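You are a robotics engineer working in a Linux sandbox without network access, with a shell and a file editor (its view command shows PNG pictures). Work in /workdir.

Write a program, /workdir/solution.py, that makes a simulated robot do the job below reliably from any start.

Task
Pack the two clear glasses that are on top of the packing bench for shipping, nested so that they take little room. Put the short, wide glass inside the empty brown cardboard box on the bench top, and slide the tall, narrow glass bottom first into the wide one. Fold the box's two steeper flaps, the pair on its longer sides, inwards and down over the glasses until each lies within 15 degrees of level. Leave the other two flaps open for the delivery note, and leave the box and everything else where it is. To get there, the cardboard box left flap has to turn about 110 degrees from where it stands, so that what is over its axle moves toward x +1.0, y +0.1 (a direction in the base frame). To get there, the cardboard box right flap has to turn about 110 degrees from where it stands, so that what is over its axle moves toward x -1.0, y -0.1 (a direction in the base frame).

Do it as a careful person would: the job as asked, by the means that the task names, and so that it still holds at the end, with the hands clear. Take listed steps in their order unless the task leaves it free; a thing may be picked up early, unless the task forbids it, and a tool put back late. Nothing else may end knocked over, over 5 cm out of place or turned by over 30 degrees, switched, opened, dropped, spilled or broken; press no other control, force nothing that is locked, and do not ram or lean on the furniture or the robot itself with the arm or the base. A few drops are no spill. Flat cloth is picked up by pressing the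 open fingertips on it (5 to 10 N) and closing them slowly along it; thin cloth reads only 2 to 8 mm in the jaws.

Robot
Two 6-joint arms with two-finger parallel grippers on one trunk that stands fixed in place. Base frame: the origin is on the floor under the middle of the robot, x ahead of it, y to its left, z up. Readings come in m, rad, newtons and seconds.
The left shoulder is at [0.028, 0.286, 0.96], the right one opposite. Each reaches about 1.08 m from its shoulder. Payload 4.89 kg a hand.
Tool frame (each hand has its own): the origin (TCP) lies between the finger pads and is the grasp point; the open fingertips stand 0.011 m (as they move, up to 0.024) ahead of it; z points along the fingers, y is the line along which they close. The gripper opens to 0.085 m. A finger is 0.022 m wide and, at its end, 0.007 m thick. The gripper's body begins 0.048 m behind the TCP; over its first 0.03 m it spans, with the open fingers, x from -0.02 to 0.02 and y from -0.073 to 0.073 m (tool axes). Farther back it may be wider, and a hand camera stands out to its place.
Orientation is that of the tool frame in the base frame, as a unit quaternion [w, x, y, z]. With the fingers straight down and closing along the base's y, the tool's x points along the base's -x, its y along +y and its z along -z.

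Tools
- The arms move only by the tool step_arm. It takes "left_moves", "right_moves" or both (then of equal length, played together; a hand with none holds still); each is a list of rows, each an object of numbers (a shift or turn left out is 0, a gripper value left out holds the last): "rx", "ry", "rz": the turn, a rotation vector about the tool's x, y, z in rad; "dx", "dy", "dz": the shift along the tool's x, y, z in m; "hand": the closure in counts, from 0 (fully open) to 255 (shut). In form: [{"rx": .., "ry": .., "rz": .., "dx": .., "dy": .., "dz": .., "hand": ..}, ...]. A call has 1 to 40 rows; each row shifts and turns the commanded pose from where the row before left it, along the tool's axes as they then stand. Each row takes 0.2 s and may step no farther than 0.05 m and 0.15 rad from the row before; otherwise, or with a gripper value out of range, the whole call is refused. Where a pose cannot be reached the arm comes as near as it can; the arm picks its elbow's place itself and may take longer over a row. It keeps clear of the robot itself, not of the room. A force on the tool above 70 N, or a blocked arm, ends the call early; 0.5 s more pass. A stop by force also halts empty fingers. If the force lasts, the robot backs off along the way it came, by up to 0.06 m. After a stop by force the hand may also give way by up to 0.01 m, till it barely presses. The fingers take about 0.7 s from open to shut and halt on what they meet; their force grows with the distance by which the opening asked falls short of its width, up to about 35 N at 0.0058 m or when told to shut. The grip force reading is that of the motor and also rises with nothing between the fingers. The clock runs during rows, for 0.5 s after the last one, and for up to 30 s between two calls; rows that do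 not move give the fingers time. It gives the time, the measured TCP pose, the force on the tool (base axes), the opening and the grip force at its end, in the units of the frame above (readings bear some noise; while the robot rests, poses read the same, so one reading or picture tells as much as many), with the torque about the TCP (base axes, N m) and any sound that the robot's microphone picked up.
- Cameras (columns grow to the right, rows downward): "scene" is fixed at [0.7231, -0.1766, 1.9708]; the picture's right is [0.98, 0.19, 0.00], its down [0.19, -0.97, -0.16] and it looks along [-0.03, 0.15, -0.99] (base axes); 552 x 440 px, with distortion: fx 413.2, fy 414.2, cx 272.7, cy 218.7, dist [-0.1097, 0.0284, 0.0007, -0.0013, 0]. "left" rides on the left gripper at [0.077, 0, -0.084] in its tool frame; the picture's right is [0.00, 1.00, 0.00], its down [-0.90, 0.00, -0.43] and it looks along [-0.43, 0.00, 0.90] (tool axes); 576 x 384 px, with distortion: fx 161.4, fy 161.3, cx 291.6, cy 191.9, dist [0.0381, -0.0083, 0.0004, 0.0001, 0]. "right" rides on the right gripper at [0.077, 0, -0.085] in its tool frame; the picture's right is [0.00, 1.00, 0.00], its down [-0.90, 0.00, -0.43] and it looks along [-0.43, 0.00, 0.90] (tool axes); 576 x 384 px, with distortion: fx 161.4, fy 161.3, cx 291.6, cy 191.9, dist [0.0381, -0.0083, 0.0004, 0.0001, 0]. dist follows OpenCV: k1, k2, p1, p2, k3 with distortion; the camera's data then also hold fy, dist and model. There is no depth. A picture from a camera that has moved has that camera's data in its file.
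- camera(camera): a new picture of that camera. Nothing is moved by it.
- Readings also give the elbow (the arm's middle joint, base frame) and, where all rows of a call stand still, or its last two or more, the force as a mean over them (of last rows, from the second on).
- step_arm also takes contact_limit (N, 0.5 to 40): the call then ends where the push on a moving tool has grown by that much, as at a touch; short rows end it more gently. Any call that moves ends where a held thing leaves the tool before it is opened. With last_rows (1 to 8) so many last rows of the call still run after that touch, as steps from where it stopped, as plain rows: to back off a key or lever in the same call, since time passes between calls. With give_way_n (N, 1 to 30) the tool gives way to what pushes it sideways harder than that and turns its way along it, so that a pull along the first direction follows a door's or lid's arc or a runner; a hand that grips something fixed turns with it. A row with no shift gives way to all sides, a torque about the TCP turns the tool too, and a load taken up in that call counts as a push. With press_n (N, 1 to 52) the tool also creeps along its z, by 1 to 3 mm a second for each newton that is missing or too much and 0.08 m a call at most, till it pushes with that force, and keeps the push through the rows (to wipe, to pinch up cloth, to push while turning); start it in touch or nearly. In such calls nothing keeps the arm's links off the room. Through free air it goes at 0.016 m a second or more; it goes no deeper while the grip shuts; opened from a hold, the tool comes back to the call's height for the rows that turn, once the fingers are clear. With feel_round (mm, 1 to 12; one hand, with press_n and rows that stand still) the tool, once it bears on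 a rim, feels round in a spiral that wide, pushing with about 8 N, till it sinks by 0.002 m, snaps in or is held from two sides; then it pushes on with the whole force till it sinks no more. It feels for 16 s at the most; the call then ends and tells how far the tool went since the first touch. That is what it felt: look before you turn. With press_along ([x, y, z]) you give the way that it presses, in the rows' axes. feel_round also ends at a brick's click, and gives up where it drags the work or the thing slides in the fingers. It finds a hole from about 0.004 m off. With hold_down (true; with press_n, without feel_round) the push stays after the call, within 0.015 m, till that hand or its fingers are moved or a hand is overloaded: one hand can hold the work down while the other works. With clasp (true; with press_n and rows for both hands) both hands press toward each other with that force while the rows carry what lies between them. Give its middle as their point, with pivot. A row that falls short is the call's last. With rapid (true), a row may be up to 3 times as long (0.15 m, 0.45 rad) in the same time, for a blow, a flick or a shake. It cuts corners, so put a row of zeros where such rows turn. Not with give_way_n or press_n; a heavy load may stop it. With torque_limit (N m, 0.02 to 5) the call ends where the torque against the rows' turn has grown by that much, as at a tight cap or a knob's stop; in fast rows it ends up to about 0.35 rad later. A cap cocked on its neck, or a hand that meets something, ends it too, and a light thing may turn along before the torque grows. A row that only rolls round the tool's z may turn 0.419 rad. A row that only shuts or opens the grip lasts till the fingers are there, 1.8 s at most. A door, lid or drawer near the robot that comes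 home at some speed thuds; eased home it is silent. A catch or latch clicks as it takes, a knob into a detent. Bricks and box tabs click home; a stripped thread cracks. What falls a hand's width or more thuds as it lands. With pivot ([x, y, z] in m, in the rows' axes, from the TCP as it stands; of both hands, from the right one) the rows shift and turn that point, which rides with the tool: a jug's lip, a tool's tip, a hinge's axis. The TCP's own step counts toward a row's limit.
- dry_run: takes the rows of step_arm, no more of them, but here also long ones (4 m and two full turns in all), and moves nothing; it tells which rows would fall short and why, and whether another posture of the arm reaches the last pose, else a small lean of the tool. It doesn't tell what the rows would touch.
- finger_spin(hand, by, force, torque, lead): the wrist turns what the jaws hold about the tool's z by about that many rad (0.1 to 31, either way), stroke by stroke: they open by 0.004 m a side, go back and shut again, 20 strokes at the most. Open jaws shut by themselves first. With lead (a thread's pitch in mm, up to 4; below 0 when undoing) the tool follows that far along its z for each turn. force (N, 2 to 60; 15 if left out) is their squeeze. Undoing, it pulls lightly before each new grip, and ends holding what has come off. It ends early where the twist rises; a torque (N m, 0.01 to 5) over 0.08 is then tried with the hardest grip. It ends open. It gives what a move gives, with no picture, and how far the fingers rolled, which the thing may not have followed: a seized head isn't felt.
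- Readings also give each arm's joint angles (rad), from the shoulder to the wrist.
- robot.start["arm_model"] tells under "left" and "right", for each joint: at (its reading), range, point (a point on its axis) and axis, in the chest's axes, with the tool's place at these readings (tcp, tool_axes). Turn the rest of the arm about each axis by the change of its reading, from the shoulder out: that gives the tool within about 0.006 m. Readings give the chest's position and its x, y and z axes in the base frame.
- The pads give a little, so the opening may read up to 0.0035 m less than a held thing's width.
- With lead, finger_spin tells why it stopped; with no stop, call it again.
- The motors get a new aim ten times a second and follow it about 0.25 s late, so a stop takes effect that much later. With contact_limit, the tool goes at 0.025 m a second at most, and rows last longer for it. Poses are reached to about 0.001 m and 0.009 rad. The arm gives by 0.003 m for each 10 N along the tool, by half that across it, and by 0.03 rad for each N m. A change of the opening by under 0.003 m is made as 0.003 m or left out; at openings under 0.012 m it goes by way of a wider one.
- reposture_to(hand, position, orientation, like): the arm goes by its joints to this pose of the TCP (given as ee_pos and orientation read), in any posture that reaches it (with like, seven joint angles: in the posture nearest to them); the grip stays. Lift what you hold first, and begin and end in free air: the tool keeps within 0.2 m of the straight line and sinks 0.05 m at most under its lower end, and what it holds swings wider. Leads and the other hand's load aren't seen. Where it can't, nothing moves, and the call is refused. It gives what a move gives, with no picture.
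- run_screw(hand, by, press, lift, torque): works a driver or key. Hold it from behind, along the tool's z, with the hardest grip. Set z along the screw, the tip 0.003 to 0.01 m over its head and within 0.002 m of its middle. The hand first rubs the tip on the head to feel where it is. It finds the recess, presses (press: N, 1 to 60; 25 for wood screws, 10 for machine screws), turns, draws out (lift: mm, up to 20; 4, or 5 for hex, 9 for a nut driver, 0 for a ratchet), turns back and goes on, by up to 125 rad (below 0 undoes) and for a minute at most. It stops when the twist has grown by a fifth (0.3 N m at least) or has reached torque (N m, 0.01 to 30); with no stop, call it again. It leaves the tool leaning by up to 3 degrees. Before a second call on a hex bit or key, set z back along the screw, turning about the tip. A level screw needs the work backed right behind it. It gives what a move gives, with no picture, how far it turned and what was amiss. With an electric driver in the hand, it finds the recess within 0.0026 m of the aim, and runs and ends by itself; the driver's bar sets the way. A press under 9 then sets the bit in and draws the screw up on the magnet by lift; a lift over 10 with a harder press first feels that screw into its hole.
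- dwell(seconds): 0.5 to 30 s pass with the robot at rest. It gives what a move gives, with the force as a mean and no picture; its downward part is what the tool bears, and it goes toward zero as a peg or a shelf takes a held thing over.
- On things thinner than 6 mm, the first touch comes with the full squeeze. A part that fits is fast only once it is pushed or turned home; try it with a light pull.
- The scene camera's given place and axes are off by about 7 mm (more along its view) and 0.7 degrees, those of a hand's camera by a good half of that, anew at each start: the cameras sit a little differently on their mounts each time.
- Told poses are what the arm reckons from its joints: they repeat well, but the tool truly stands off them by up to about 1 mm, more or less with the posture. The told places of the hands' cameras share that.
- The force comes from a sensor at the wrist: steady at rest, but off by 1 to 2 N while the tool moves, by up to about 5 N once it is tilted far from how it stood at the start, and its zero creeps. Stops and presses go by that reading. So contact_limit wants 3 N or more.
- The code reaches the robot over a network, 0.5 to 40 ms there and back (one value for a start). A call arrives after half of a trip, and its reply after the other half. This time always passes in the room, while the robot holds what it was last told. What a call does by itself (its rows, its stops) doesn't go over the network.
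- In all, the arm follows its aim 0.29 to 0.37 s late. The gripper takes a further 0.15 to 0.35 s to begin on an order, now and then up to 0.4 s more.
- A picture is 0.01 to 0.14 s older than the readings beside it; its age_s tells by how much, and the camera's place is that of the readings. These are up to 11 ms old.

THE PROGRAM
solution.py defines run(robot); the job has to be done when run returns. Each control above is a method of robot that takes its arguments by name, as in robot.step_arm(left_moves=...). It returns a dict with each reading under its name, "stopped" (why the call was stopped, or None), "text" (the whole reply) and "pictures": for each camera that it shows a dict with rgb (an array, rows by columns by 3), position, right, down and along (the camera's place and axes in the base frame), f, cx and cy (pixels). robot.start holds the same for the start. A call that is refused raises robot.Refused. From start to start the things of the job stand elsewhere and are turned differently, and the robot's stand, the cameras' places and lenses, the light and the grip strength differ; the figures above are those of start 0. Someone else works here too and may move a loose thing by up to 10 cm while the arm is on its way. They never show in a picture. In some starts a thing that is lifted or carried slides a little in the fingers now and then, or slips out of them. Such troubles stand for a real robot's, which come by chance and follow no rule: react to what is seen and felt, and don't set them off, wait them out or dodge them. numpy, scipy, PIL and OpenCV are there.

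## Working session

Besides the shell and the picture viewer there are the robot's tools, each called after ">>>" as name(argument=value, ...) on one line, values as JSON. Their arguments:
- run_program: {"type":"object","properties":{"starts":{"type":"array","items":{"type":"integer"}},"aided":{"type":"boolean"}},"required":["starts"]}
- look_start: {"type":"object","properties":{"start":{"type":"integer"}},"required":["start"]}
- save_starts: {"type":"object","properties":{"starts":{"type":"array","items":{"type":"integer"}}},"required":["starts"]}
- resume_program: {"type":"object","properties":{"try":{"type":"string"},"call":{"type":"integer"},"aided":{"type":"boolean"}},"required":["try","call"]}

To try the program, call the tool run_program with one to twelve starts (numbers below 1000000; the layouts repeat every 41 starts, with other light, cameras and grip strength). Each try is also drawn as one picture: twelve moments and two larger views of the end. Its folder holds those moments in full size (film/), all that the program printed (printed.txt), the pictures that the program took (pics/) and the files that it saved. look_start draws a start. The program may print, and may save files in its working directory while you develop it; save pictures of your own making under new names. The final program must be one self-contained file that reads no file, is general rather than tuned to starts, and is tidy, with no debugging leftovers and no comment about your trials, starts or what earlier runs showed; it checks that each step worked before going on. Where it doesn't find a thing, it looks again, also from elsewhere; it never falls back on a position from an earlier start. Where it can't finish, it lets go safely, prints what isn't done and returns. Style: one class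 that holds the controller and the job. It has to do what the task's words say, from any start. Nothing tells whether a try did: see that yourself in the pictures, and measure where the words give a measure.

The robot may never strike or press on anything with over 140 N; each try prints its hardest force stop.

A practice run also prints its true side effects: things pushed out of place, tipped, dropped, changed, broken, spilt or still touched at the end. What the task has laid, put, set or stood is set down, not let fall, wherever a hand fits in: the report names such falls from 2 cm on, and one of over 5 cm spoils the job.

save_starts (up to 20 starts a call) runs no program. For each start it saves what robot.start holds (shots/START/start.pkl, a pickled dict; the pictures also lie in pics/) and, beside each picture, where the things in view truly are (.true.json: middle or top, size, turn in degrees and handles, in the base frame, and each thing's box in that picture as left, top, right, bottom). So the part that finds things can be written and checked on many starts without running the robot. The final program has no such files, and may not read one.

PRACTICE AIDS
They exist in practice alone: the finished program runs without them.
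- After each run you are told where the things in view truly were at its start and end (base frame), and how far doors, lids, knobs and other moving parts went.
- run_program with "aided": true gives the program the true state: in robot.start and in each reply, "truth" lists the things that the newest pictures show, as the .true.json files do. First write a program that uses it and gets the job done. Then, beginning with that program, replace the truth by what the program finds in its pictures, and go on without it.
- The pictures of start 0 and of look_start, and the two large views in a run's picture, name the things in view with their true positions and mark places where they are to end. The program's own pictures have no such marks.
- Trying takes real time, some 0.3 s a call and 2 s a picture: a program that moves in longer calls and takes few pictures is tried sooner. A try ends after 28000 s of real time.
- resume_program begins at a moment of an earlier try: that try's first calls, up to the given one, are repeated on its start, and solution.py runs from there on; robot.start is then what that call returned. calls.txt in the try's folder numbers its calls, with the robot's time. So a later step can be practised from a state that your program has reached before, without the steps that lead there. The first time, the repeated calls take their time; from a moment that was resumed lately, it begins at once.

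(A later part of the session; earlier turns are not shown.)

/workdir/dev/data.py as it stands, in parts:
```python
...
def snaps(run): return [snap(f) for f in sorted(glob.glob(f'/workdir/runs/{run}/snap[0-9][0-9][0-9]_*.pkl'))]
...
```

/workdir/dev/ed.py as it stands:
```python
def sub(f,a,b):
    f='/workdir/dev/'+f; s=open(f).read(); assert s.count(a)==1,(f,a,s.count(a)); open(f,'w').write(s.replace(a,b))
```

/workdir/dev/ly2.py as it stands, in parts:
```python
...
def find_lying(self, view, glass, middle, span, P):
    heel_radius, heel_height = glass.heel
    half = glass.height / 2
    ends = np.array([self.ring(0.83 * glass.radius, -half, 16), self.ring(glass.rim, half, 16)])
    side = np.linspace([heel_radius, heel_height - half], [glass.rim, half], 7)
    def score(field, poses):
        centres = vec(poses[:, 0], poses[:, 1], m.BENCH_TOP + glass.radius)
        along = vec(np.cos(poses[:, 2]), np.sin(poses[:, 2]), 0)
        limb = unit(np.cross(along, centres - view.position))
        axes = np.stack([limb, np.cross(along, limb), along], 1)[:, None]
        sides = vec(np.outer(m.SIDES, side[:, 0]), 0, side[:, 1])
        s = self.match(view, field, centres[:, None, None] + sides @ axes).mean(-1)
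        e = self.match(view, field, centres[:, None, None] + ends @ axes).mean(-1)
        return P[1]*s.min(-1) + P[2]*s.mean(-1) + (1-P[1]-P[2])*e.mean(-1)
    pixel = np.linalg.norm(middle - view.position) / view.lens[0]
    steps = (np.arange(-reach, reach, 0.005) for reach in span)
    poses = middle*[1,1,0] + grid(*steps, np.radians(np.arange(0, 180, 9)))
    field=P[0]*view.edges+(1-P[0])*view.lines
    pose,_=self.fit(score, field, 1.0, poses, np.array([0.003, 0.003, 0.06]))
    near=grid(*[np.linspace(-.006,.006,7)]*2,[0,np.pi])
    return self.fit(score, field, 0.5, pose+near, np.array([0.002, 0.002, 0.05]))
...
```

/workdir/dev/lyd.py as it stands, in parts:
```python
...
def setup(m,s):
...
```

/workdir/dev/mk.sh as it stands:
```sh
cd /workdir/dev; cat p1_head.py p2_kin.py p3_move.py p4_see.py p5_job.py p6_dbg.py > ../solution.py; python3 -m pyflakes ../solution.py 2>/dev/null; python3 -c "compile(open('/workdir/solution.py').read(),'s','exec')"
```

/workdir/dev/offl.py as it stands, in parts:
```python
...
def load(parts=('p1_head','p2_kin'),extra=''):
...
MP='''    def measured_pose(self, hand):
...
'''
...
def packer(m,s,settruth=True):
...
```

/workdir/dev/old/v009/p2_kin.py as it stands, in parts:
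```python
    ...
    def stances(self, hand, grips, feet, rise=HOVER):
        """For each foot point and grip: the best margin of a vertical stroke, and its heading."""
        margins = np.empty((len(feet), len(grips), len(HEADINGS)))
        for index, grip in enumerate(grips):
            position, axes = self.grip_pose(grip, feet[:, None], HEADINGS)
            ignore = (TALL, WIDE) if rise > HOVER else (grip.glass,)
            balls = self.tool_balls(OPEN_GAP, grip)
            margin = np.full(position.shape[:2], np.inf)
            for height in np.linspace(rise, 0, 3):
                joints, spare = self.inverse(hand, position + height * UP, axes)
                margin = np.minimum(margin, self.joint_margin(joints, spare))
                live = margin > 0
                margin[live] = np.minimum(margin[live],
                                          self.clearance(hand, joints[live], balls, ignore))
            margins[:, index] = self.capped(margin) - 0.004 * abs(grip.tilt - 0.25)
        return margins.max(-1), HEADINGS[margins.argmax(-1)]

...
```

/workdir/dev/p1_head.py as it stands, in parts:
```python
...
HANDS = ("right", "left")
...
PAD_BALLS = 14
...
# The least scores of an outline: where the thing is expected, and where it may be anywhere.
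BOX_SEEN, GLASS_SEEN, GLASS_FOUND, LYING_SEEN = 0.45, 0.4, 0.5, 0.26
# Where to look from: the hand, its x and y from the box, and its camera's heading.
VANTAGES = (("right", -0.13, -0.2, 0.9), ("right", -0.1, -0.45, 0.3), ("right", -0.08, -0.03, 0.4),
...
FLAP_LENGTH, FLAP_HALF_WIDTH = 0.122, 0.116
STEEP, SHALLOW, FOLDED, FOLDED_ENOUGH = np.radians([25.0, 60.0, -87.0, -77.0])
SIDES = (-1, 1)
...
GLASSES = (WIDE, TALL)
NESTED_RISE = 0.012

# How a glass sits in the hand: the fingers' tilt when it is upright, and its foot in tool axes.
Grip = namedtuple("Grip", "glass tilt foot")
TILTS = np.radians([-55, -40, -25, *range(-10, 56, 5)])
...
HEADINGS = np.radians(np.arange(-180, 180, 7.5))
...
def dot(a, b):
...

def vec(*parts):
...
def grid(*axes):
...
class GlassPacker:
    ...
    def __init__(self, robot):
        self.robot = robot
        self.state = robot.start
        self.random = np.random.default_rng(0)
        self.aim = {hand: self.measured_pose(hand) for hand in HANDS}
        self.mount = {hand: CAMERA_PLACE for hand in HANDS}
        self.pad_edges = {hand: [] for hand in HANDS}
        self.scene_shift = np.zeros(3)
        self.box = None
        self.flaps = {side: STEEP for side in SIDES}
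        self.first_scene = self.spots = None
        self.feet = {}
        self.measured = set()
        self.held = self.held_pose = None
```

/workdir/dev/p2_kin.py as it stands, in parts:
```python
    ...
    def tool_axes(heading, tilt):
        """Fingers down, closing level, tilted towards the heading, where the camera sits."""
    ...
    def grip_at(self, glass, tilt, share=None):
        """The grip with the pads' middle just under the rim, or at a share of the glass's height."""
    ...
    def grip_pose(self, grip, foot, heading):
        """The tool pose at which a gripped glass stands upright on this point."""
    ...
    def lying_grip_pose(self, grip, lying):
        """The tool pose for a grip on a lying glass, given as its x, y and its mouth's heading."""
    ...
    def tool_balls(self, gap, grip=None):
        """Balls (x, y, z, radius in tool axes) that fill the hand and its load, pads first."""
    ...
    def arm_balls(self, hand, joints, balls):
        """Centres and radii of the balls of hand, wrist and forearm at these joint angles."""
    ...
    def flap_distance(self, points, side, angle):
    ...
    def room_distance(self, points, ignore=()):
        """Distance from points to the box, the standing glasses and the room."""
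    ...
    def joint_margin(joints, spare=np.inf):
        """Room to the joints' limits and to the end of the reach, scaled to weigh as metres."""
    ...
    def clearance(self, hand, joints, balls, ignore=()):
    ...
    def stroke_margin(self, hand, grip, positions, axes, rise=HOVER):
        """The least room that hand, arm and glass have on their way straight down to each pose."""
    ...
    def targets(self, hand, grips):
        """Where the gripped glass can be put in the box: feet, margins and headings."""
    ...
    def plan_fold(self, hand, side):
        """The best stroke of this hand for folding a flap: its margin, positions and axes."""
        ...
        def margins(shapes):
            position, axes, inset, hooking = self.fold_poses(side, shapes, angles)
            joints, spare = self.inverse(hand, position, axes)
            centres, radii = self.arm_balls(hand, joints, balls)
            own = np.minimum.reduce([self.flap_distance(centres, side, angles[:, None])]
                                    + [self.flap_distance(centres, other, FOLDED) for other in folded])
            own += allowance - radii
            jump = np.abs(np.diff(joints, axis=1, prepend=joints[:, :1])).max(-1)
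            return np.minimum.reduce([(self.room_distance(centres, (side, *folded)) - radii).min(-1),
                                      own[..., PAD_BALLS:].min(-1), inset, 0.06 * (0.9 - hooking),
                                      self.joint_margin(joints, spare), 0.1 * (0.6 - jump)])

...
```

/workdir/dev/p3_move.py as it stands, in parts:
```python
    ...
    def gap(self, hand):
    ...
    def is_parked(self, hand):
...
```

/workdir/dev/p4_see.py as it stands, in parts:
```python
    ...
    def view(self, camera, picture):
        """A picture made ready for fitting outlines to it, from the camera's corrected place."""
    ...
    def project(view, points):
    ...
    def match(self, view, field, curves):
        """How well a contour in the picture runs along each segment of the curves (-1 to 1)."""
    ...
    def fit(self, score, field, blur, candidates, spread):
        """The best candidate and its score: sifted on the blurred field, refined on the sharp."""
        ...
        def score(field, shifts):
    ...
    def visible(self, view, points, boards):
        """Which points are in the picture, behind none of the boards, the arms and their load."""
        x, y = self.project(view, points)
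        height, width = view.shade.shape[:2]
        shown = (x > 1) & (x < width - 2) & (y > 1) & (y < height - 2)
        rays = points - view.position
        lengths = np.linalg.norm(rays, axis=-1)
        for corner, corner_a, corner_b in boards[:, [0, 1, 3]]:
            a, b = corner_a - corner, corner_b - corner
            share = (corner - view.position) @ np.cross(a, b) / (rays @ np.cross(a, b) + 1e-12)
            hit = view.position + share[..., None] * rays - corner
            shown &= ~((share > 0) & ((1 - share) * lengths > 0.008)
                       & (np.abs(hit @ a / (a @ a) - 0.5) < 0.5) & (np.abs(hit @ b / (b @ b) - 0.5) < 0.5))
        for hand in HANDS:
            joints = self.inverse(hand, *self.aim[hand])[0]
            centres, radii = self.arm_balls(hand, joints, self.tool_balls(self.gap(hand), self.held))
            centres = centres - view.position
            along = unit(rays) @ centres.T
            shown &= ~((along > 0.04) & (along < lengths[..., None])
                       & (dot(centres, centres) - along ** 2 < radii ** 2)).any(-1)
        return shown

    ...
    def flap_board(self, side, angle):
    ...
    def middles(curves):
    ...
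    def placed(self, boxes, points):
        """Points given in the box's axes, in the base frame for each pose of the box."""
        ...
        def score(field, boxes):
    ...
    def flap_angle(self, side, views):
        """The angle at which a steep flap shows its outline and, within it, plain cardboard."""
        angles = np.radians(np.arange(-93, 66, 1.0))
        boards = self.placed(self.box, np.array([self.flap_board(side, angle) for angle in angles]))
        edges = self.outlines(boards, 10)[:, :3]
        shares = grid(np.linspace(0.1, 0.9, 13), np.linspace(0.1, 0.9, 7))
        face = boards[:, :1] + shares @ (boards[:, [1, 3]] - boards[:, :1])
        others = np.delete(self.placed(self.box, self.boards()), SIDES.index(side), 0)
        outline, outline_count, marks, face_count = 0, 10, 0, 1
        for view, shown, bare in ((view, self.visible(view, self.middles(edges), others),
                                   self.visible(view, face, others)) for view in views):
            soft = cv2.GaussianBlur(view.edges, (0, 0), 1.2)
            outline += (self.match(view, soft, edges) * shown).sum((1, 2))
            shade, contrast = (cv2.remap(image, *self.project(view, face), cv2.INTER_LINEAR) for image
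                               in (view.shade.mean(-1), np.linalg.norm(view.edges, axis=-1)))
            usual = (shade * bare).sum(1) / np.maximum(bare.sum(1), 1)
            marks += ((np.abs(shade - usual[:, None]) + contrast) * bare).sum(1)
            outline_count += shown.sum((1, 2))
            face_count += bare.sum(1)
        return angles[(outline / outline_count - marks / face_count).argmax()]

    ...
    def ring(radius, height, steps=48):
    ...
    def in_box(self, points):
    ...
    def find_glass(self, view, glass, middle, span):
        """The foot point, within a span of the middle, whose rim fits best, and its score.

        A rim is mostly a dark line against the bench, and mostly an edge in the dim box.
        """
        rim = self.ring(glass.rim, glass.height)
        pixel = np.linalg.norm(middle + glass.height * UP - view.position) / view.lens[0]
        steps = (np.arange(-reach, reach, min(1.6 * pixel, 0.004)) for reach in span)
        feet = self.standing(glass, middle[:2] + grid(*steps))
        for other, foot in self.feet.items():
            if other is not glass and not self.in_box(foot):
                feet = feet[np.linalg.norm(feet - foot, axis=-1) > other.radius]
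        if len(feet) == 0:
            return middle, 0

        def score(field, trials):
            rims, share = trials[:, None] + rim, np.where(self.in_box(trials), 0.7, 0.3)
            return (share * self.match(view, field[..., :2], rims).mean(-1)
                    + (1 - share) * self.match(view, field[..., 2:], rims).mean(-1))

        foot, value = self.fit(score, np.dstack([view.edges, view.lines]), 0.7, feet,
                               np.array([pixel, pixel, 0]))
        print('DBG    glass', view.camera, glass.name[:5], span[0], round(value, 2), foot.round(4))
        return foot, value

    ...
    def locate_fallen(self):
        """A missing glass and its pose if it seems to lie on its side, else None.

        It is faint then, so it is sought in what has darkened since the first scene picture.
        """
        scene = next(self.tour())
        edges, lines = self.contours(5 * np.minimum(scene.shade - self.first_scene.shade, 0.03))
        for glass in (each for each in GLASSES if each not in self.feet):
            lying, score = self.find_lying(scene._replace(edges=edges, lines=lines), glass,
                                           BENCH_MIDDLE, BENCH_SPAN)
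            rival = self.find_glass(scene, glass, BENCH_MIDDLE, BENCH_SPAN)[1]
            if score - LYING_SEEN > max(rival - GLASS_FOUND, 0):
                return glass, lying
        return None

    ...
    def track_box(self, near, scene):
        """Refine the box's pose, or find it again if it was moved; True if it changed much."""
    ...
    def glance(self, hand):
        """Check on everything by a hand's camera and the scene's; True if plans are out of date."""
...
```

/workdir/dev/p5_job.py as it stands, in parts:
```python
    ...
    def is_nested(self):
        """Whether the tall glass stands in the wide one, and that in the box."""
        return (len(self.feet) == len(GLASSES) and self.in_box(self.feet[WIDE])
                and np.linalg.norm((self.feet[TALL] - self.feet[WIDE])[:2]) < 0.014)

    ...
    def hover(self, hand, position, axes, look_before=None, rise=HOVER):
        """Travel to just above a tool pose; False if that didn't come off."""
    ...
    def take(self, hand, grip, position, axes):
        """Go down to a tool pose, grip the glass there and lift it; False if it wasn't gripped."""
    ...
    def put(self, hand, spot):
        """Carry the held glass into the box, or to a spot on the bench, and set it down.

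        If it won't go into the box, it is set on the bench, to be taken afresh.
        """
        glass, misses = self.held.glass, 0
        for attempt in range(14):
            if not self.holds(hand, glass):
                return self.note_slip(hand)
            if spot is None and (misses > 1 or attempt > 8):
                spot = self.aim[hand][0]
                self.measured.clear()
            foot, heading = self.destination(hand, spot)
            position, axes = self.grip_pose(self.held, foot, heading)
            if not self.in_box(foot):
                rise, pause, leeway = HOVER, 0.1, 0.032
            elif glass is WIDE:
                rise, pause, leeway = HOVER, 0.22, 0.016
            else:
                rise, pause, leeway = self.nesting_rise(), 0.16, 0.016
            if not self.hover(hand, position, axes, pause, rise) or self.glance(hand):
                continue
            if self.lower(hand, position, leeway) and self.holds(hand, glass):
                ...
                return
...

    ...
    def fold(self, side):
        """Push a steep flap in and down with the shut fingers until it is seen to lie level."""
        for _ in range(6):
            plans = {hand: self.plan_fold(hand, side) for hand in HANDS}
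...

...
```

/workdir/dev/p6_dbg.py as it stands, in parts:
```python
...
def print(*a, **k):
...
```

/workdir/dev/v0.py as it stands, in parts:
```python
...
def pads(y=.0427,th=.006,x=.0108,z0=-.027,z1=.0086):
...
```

```bash
cd /workdir/runs; for r in 016_start45 016_start47 016_start51 016_start54; do echo $r; sed -n '/tipped/,$p' $r/log.txt | grep "lying\|rescue\|touch\|0.28 \|transfer\|stopped" | cut -c1-120; done
```

```text
016_start45
DBG    lying scene 0.53 [ 0.7885 -0.3701  3.1001]
DBG    glass scene tall  0.28 0.49 [0.8665 0.0545 0.826 ]
DBG rescue [-0.96  0.8 ] right -0.0101
DBG rescue [-0.96  0.8 ] right -0.0101
DBG rescue [1.57 0.5 ] right 0.0466
DBG   look 35 right rescue<pack
DBG    lying right 0.32 [ 0.7898 -0.3629  3.1148]
DBG   send right 40 t 179.6 [6.000e-01 1.000e-01 1.106e+02] [-1.  -1.1  1.4] [-0.3, 0.6, -1.6] 0.0633 stopped in row 15 
DBG    lying scene 0.48 [ 0.7836 -0.3173  5.2507]
DBG    glass scene tall  0.28 0.48 [0.866  0.0549 0.826 ]
DBG rescue [-0.96  0.8 ] right 0.0419
DBG   look 37 right rescue<pack
DBG    lying right 0.41 [ 0.785  -0.311   5.2088]
DBG   send right 18 t 218.4 [-0.1  0.1 20.4] [-2.3 -3.2  0.5] [0.3, -0.6, 1.1] 0.0627 stopped in row 9 (right hand): the
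DBG  touch at 0.002386418106302912
DBG transfer tall narrow glass right tilt -10.0 value 0.0272 pick 0.0413 relay [ 0.72 -0.22  0.82]
DBG   send right 18 t 246.6 [ 0.9  0.5 18.4] [-1.9  1.4  2.3] [-0.7, 1.0, -2.0] 0.0624 stopped in row 11 (right hand): t
DBG  touch at 0.00044640078690394436
DBG transfer tall narrow glass left tilt 15.0 value 0.0256 pick 0.0264 relay None
DBG   send left 18 t 298.7 [ 0.1  1.1 18.3] [-0.2 -2.3  1.2] [0.4, -0.2, 0.8] 0.0624 stopped in row 11 (left hand): the 
DBG  touch at 0.00026660166679792763
016_start47
DBG    lying scene 0.4 [ 0.6964 -0.3131  4.8879]
DBG    glass scene tall  0.28 0.45 [0.7529 0.0372 0.838 ]
DBG rescue [-0.96  0.8 ] right 0.0348
DBG   look 22 right rescue<pack
DBG    lying right 0.36 [ 0.7047 -0.3118  4.9625]
DBG   send right 18 t 124.8 [-0.6 -0.1 19.5] [ 1.1  1.1 -0.5] [-0.9, -1.2, 4.4] 0.0635 stopped in row 10 (right hand): t
DBG  touch at 0.0014864181063029003
DBG transfer tall narrow glass right tilt 5.0 value 0.0243 pick 0.0308 relay None
DBG transfer tall narrow glass right tilt 5.0 value 0.0241 pick 0.0314 relay None
DBG   send right 6 t 144.7 [-0.2 -0.3  0.2] [ 0.3  2.5 -0.5] [-0.4, -0.9, -3.2] 0.0628  []
DBG   send right 18 t 169.8 [-0.3  0.3 19.3] [2.7 2.3 0.7] [-0.7, -0.8, -1.8] 0.0619 stopped in row 10 (right hand): the
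DBG  touch at 0.0012725601602001646
016_start51
DBG    lying scene 0.51 [ 0.8186 -0.2629  3.7956]
DBG    glass scene tall  0.28 0.54 [0.7487 0.1519 0.838 ]
DBG rescue [-0.96  0.8 ] right 0.0358
DBG   look 22 right rescue<pack
DBG    lying right 0.29 [ 0.8197 -0.2652  3.7972]
DBG  relay spot [ 0.78 -0.28  0.82] [0.0333]
DBG   send right 18 t 132.8 [-0.2  0.1 18.5] [-0.3 -5.7 -2.6] [0.8, -1.5, -0.2] 0.0634 stopped in row 10 (right hand): t
DBG  touch at 0.0004864181063028994
DBG    glass right tall  0.02 0.48 [ 0.7792 -0.28    0.82  ]
DBG transfer tall narrow glass right tilt 15.0 value 0.0242 pick 0.0406 relay None
DBG    glass right tall  0.02 0.48 [ 0.7794 -0.28    0.82  ]
DBG glass moved tall narrow glass scene [ 0.779 -0.28   0.82 ] [ 0.866 -0.247  0.82 ]
DBG transfer tall narrow glass right tilt 15.0 value 0.0242 pick 0.0402 relay None
DBG   send right 18 t 175.5 [-0.6  0.1 18.8] [ 1.2  0.4 -0.3] [0.5, 0.2, -1.3] 0.0619 stopped in row 10 (right hand): th
DBG  touch at 0.0007666016667978726
016_start54
DBG    lying scene 0.38 [ 0.8385 -0.3532  5.3014]
DBG    glass scene tall  0.28 0.5 [0.823  0.1559 0.838 ]
DBG rescue [-0.96  0.8 ] right 0.0256
DBG   look 41 right rescue<pack
DBG    lying right 0.39 [ 0.8351 -0.3591  2.1395]
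DBG rescue [-0.96  0.8 ] right 0.0379
DBG   look 42 right rescue<pack
DBG    lying right 0.36 [ 0.8367 -0.3591  2.1619]
DBG   send right 18 t 199.8 [ 0.  -0.2 20.1] [ 2.1 -6.1  1. ] [-0.2, 0.8, -0.4] 0.0634 stopped in row 10 (right hand): t
DBG  touch at 0.0020864181063029452
DBG transfer tall narrow glass right tilt -10.0 value 0.0275 pick 0.0424 relay [ 0.72 -0.22  0.82]
DBG   send right 18 t 230.8 [-0.4 -0.2 18. ] [-1.   2.3  1.1] [0.3, -0.4, -1.8] 0.0627 stopped in row 11 (right hand): t
DBG  touch at -1.7179603687078604e-05
DBG transfer tall narrow glass left tilt 15.0 value 0.0259 pick 0.0279 relay None
DBG   send left 18 t 272.1 [ 0.6 -0.  17.8] [ 1.9 -1.6  3.3] [0.8, -0.8, -0.8] 0.0621 stopped in row 11 (left hand): the
DBG  touch at -0.00023339833320212833
```

```bash
cd /workdir/dev; python3 - <<'E'
from ed import sub
sub('p1_head.py','''BOX_SEEN, GLASS_SEEN, GLASS_FOUND, LYING_SEEN = 0.45, 0.4, 0.5, 0.26
''','''BOX_SEEN = 0.45
GLASS_SEEN, GLASS_FOUND = 0.4, 0.5
LYING_SEEN, LYING_FOUND = 0.2, 0.26
''')
sub('p1_head.py','''        self.measured = set()
''','''        self.measured, self.boxed = set(), set()
''')
sub('p4_see.py','if score - LYING_SEEN > max','if score - LYING_FOUND > max')
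sub('p4_see.py','''        for other, foot in self.feet.items():
            if other is not glass and not self.in_box(foot):
                feet = feet[np.linalg.norm(feet - foot, axis=-1) > other.radius]
''','''        if glass not in self.boxed:
            feet = feet[~self.in_box(feet)]
        for other, foot in self.feet.items():
            if other is not glass:
                apart = np.linalg.norm((feet - foot)[:, :2], axis=-1)
                feet = feet[(apart > 0.05) | (apart < NESTED_OFFSET) & self.in_box(foot)]
''')
sub('p1_head.py','NESTED_RISE = 0.012\n','NESTED_RISE, NESTED_OFFSET = 0.012, 0.014\n')
sub('p5_job.py','[:2]) < 0.014)','[:2]) < NESTED_OFFSET)')
sub('p5_job.py','''            if not self.hover(hand, position, axes, pause, rise) or self.glance(hand):
''','''            arrived = self.hover(hand, position, axes, pause, rise)
            if self.in_box(self.aim[hand][0]):
                self.boxed.add(glass)
            if not arrived or self.glance(hand):
''')
E
sh mk.sh; cat > sw.py <<'E'
from offl import *
m=load(('p1_head','p2_kin'),MP); m.print=lambda *a:0
seed=int(sys.argv[1]); rng=np.random.default_rng(seed)
g=packer(m,0)
for k in range(int(sys.argv[2])):
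    g.box=np.array([rng.uniform(.75,.91),rng.uniform(-.05,.25),rng.uniform(-np.pi/2,np.pi/2)]); g.feet={}; g.flaps={s:m.STEEP for s in m.SIDES}
    grips=[g.grip_at(m.WIDE,t) for t in m.TILTS[3:]]
    best=max(((mg.max(),h,f[mg.max(1).argmax()]) for h in m.HANDS for f,mg,_ in [g.targets(h,grips)]),key=lambda x:x[0])
    g.feet={m.WIDE:best[2],m.TALL:best[2]+.012*m.UP}
    out=[]
    for side in sorted(m.SIDES,key=lambda e:e*np.cos(g.box[2])):
        out.append([round(g.plan_fold(h,side)[0]*1e3) for h in m.HANDS]); g.flaps[side]=m.FOLDED
    print(g.box[:2].round(2),round(np.degrees(g.box[2])),'put',round(best[0]*1e3),'fold',out,'<<<' if min(best[0]*1e3,*map(max,out))<8 else '',flush=True)
E
export OMP_NUM_THREADS=1; (python3 sw.py 1 40 > /tmp/sw1 &) ; time python3 sw.py 2 40 > /tmp/sw2; sleep 15; cat /tmp/sw1 /tmp/sw2 | wc -l;  grep -h "<<<" /tmp/sw1 /tmp/sw2
```

```text
80
[0.9  0.17] 7 put 24 fold [[35, 34], [-11, 6]] <<<
[0.89 0.21] -5 put 24 fold [[34, 34], [3, 5]] <<<
[ 0.9 -0. ] -3 put 7 fold [[35, 35], [8, 2]] <<<
real	2m31.009s
user	2m22.419s
sys	0m7.037s
```

```bash
cd /workdir/dev; cat > bm.py <<'E'
from lyd import *
import sys
m=load(('p1_head','p2_kin','p3_move','p4_see')); m.print=lambda *a:0
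rng=np.random.default_rng(0); n=bad=0; errs=[]
for r in sys.argv[1:]:
    S=snaps(r)
    for a,b in zip(S,S[1:]):
        if not(a['tag'].startswith('glance') and a['name']!='scene'): continue
        g,near=setup(m,a); scene=g.view('scene',b['pic']); g.boxed=set()
        if a['held']: G=[x for x in m.GLASSES if x.name==a['held'][0]][0]; g.held=m.Grip(G,*a['held'][1:])
        true=g.box.copy(); t=rng.uniform(0,7); d=rng.uniform(.015,.1)
        g.box=true+[d*np.cos(t),d*np.sin(t),rng.uniform(-.2,.2)*(rng.uniform()<.5)]
        ch=g.track_box(near,scene); e1=g.box.copy()
        if ch: g.track_box(near,scene)
        e=np.linalg.norm((g.box-true)[:2])+.16*abs((g.box[2]-true[2]+np.pi/2)%np.pi-np.pi/2); n+=1; errs.append(e)
        if e>.01 or abs(g.box[2]-true[2])>1: print(r,a['file'][-17:],'d',round(d,3),ch,((g.box-true)*[1e3,1e3,57]).round())
print(n,np.percentile(errs,[50,90,100]).round(4))
E
export OMP_NUM_THREADS=1; python3 bm.py 015_start0 015_start17 009_start2 & python3 bm.py 009_start5 009_start7 009_start9 009_start12; wait
```

```text
41 [0.0026 0.004  0.0053]
009_start9 /snap027_left.pkl d 0.016 False [  5. -16.   0.]
009_start9 /snap036_left.pkl d 0.036 True [-8.  3. -1.]
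45 [0.0026 0.0048 0.0164]
```

```bash
cd /workdir/dev; cat > fin.sh <<'E'
cd /workdir/dev; cat p1_head.py p2_kin.py p3_move.py p4_see.py p5_job.py | grep -v DBG > final.py; python3 -m pyflakes final.py 2>/dev/null; python3 -c "compile(open('/workdir/dev/final.py').read(),'s','exec')"; wc -l final.py
E
sh fin.sh; awk 'length>100{print FILENAME":"FNR": "$0}' p[1-5]_*.py | grep -v "DBG\|stub"
```

```text
1256 final.py
p2_kin.py:50:         return position * mirror, np.stack([x, np.cross(z, x), z], -1), np.stack(points, -2) * mirror
p2_kin.py:63:         """The grip with the pads' middle just under the rim, or at a share of the glass's height."""
p2_kin.py:76:         axes = self.tool_axes(heading + np.pi * (grip.tilt < 0), grip.tilt - np.copysign(np.pi / 2, grip.tilt))
p2_kin.py:195:             margin[live] = np.minimum(margin[live], self.clearance(hand, joints[live], balls, ignore))
p2_kin.py:200:         margins = np.stack([self.stroke_margin(hand, grip, *self.grip_pose(grip, feet[:, None], HEADINGS), rise)
p2_kin.py:311:         return HANDS[best[0]], grips[best[1]], headings[best], None if relayed is None else relayed[best]
p2_kin.py:326:         along, reach, lean_x, lean_y, heading = np.moveaxis(weights @ shapes.reshape(-1, 3, 5), -1, 0)
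p2_kin.py:337:         stand_off = np.sqrt(np.maximum(pads[:, 3] ** 2 - off_edge ** 2, 0)) - dot(offsets, normal[:, None])
p2_kin.py:341:         inset = np.minimum.reduce([FLAP_LENGTH - reach, FLAP_HALF_WIDTH - np.abs(along), reach - 0.05])
p2_kin.py:357:                                     + [self.flap_distance(centres, other, FOLDED) for other in folded])
p2_kin.py:360:             return np.minimum.reduce([(self.room_distance(centres, (side, *folded)) - radii).min(-1),
p2_kin.py:370:         knots = self.random.uniform([-0.11, 0.08, -0.3, -0.9, -np.pi], [0.11, 0.11, 1.0, 0.9, np.pi],
p3_move.py:23:             shift, turn = read_position - position, Rotation.from_matrix(axes.T @ read_axes).as_rotvec()
p4_see.py:72:         edges = np.concatenate([np.linspace(line[:-1], line[1:], 9, axis=1) for line in (side, front)])
p4_see.py:95:                        & (np.abs(hit @ a / (a @ a) - 0.5) < 0.5) & (np.abs(hit @ b / (b @ b) - 0.5) < 0.5))
p4_see.py:98:             centres, radii = self.arm_balls(hand, joints, self.tool_balls(self.gap(hand), self.held))
p4_see.py:125:         return np.array([self.flap_board(side, self.flaps[side]) for side in SIDES] + shallow + walls)
p4_see.py:160:         shown = self.visible(view, self.placed(guess, self.middles(edges)), self.placed(guess, boards))
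p4_see.py:185:             shade, contrast = (cv2.remap(image, *self.project(view, face), cv2.INTER_LINEAR) for image
p4_see.py:254:             flanks, rings = (self.match(view, field, centres[:, None, None] + curves @ axes).mean(-1)
p4_see.py:259:         poses = grid(*(np.arange(-reach, reach, 0.005) for reach in span), np.arange(20) * np.pi / 20)
p4_see.py:288:         pose, value = self.fit(score, field, 0.7, [x, z, tilt] + near, np.array([0.001, 0.001, 0.03]))
p4_see.py:290:         if self.held_pose is None or value > max(GLASS_SEEN, score(field, self.held_pose[None])[0] + 0.14):
p4_see.py:301:         shown = self.visible(scene, cells, self.placed(self.box, self.boards())) & ~self.in_box(cells)
p4_see.py:403:         rim, boards = known + self.ring(glass.rim, glass.height), self.placed(self.box, self.boards())
p5_job.py:149:             if (np.linalg.norm((lying - expected)[:2]) < 0.015 and np.cos(lying - expected)[2] > 0.993
p5_job.py:181:             hand = max(HANDS, key=lambda each: min(plans[each][0], 0.02) - 0.002 * self.is_parked(each))
```

```bash
cd /workdir/dev; mv p4_stub.py old/ 2>/dev/null; python3 - <<'E'
from ed import sub
k='p2_kin.py'; v='p4_see.py'; j='p5_job.py'
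sub(k,'''        return position * mirror, np.stack([x, np.cross(z, x), z], -1), np.stack(points, -2) * mirror
''','''        axes = np.stack([x, np.cross(z, x), z], -1)
        return position * mirror, axes, np.stack(points, -2) * mirror
''')
sub(k,'''"""The grip with the pads' middle just under the rim, or at a share of the glass's height."""''','''"""The grip with the pads' middle just under the rim, or at a share of the height."""''')
sub(k,'''        axes = self.tool_axes(heading + np.pi * (grip.tilt < 0), grip.tilt - np.copysign(np.pi / 2, grip.tilt))
''','''        axes = self.tool_axes(heading + np.pi * (grip.tilt < 0),
                              grip.tilt - np.copysign(np.pi / 2, grip.tilt))
''')
sub(k,'''            margin[live] = np.minimum(margin[live], self.clearance(hand, joints[live], balls, ignore))
''','''            clear = self.clearance(hand, joints[live], balls, ignore)
            margin[live] = np.minimum(margin[live], clear)
''')
sub(k,'''        margins = np.stack([self.stroke_margin(hand, grip, *self.grip_pose(grip, feet[:, None], HEADINGS), rise)
                            - 0.004 * abs(grip.tilt - 0.25) for grip in grips], 1)
''','''        margins = np.empty((len(feet), len(grips), len(HEADINGS)))
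        for index, grip in enumerate(grips):
            positions, axes = self.grip_pose(grip, feet[:, None], HEADINGS)
            awkwardness = 0.004 * abs(grip.tilt - 0.25)
            margins[:, index] = self.stroke_margin(hand, grip, positions, axes, rise) - awkwardness
''')
sub(k,'''        return HANDS[best[0]], grips[best[1]], headings[best], None if relayed is None else relayed[best]
''','''        spot = None if relayed is None else relayed[best]
        return HANDS[best[0]], grips[best[1]], headings[best], spot
''')
sub(k,'''        along, reach, lean_x, lean_y, heading = np.moveaxis(weights @ shapes.reshape(-1, 3, 5), -1, 0)
''','''        blended = weights @ shapes.reshape(-1, 3, 5)
        along, reach, lean_x, lean_y, heading = np.moveaxis(blended, -1, 0)
''')
sub(k,'''        stand_off = np.sqrt(np.maximum(pads[:, 3] ** 2 - off_edge ** 2, 0)) - dot(offsets, normal[:, None])
''','''        bulge = np.sqrt(np.maximum(pads[:, 3] ** 2 - off_edge ** 2, 0))
        stand_off = bulge - dot(offsets, normal[:, None])
''')
sub(k,'''        inset = np.minimum.reduce([FLAP_LENGTH - reach, FLAP_HALF_WIDTH - np.abs(along), reach - 0.05])
''','''        inset = np.minimum.reduce([FLAP_LENGTH - reach, reach - 0.05,
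                                   FLAP_HALF_WIDTH - np.abs(along)])
''')
sub(k,'''            own = np.minimum.reduce([self.flap_distance(centres, side, angles[:, None])]
                                    + [self.flap_distance(centres, other, FOLDED) for other in folded])
            own += allowance - radii
''','''            own = self.flap_distance(centres, side, angles[:, None])
            for other in folded:
                own = np.minimum(own, self.flap_distance(centres, other, FOLDED))
            own += allowance - radii
            rest = self.room_distance(centres, (side, *folded)) - radii
''')
sub(k,'''            return np.minimum.reduce([(self.room_distance(centres, (side, *folded)) - radii).min(-1),
                                      own[..., PAD_BALLS:].min(-1), inset, 0.06 * (0.9 - hooking),
                                      self.joint_margin(joints, spare), 0.1 * (0.6 - jump)])
''','''            return np.minimum.reduce([rest.min(-1), own[..., PAD_BALLS:].min(-1), inset,
                                      0.06 * (0.9 - hooking), 0.1 * (0.6 - jump),
                                      self.joint_margin(joints, spare)])
''')
sub(k,'''        knots = self.random.uniform([-0.11, 0.08, -0.3, -0.9, -np.pi], [0.11, 0.11, 1.0, 0.9, np.pi],
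                                    (1500, 5))
''','''        knots = self.random.uniform([-0.11, 0.08, -0.3, -0.9, -np.pi],
                                    [0.11, 0.11, 1.0, 0.9, np.pi], (1500, 5))
''')
sub('p3_move.py','''            shift, turn = read_position - position, Rotation.from_matrix(axes.T @ read_axes).as_rotvec()
''','''            shift = read_position - position
            turn = Rotation.from_matrix(axes.T @ read_axes).as_rotvec()
''')
sub(v,'''        edges = np.concatenate([np.linspace(line[:-1], line[1:], 9, axis=1) for line in (side, front)])
''','''        edges = np.concatenate([np.linspace(line[:-1], line[1:], 9, axis=1)
                                for line in (side, front)])
''')
sub(v,'''            shown &= ~((share > 0) & ((1 - share) * lengths > 0.008)
                       & (np.abs(hit @ a / (a @ a) - 0.5) < 0.5) & (np.abs(hit @ b / (b @ b) - 0.5) < 0.5))
''','''            within = (np.abs(vec(hit @ a / (a @ a), hit @ b / (b @ b)) - 0.5) < 0.5).all(-1)
            shown &= ~(within & (share > 0) & ((1 - share) * lengths > 0.008))
''')
sub(v,'''            centres, radii = self.arm_balls(hand, joints, self.tool_balls(self.gap(hand), self.held))
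''','''            balls = self.tool_balls(self.gap(hand), self.held)
            centres, radii = self.arm_balls(hand, joints, balls)
''')
sub(v,'''        return np.array([self.flap_board(side, self.flaps[side]) for side in SIDES] + shallow + walls)
''','''        steep = [self.flap_board(side, self.flaps[side]) for side in SIDES]
        return np.array(steep + shallow + walls)
''')
sub(v,'''        shown = self.visible(view, self.placed(guess, self.middles(edges)), self.placed(guess, boards))
''','''        points = self.placed(guess, self.middles(edges))
        shown = self.visible(view, points, self.placed(guess, boards))
''')
sub(v,'''        for view, shown, bare in ((view, self.visible(view, self.middles(edges), others),
                                   self.visible(view, face, others)) for view in views):
''','''        for view in views:
            shown = self.visible(view, self.middles(edges), others)
            bare = self.visible(view, face, others)
''')
sub(v,'''            shade, contrast = (cv2.remap(image, *self.project(view, face), cv2.INTER_LINEAR) for image
                               in (view.shade.mean(-1), np.linalg.norm(view.edges, axis=-1)))
''','''            images = view.shade.mean(-1), np.linalg.norm(view.edges, axis=-1)
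            shade, contrast = (cv2.remap(image, *self.project(view, face), cv2.INTER_LINEAR)
                               for image in images)
''')
sub(v,'''            flanks, rings = (self.match(view, field, centres[:, None, None] + curves @ axes).mean(-1)
                             for curves in (sides, ends))
''','''            flanks = self.match(view, field, centres[:, None, None] + sides @ axes).mean(-1)
            rings = self.match(view, field, centres[:, None, None] + ends @ axes).mean(-1)
''')
sub(v,'''        poses = grid(*(np.arange(-reach, reach, 0.005) for reach in span), np.arange(20) * np.pi / 20)
''','''        steps = (np.arange(-reach, reach, 0.005) for reach in span)
        poses = grid(*steps, np.radians(np.arange(0, 180, 9)))
''')
sub(v,'''        pose, value = self.fit(score, field, 0.7, [x, z, tilt] + near, np.array([0.001, 0.001, 0.03]))
''','''        spread = np.array([0.001, 0.001, 0.03])
        pose, value = self.fit(score, field, 0.7, [x, z, tilt] + near, spread)
''')
sub(v,'''        if self.held_pose is None or value > max(GLASS_SEEN, score(field, self.held_pose[None])[0] + 0.14):
            return pose
        return self.held_pose
''','''        if self.held_pose is None:
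            return pose
        clearly_better = value > max(GLASS_SEEN, score(field, self.held_pose[None])[0] + 0.14)
        return pose if clearly_better else self.held_pose
''')
sub(v,'''        shown = self.visible(scene, cells, self.placed(self.box, self.boards())) & ~self.in_box(cells)
''','''        boards = self.placed(self.box, self.boards())
        shown = self.visible(scene, cells, boards) & ~self.in_box(cells)
''')
sub(v,'''        rim, boards = known + self.ring(glass.rim, glass.height), self.placed(self.box, self.boards())
''','''        rim = known + self.ring(glass.rim, glass.height)
        boards = self.placed(self.box, self.boards())
''')
sub(j,'''            if (np.linalg.norm((lying - expected)[:2]) < 0.015 and np.cos(lying - expected)[2] > 0.993
                    and self.take(hand, grip, *self.lying_grip_pose(grip, lying))):
''','''            x, y, turn = lying - expected
            if (np.hypot(x, y) < 0.015 and np.cos(turn) > 0.993
                    and self.take(hand, grip, *self.lying_grip_pose(grip, lying))):
''')
sub(j,'''            hand = max(HANDS, key=lambda each: min(plans[each][0], 0.02) - 0.002 * self.is_parked(each))
''','''            merits = [min(plans[each][0], 0.02) - 0.002 * self.is_parked(each) for each in HANDS]
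            hand = HANDS[np.argmax(merits)]
''')
sub(j,'''until it is seen to lie level."""
        for _ in range(6):''','''until it is seen to lie level."""
        for _ in range(8):''')
E
sh fin.sh; awk 'length>100' final.py; sh mk.sh
```

```text
1282 final.py
```

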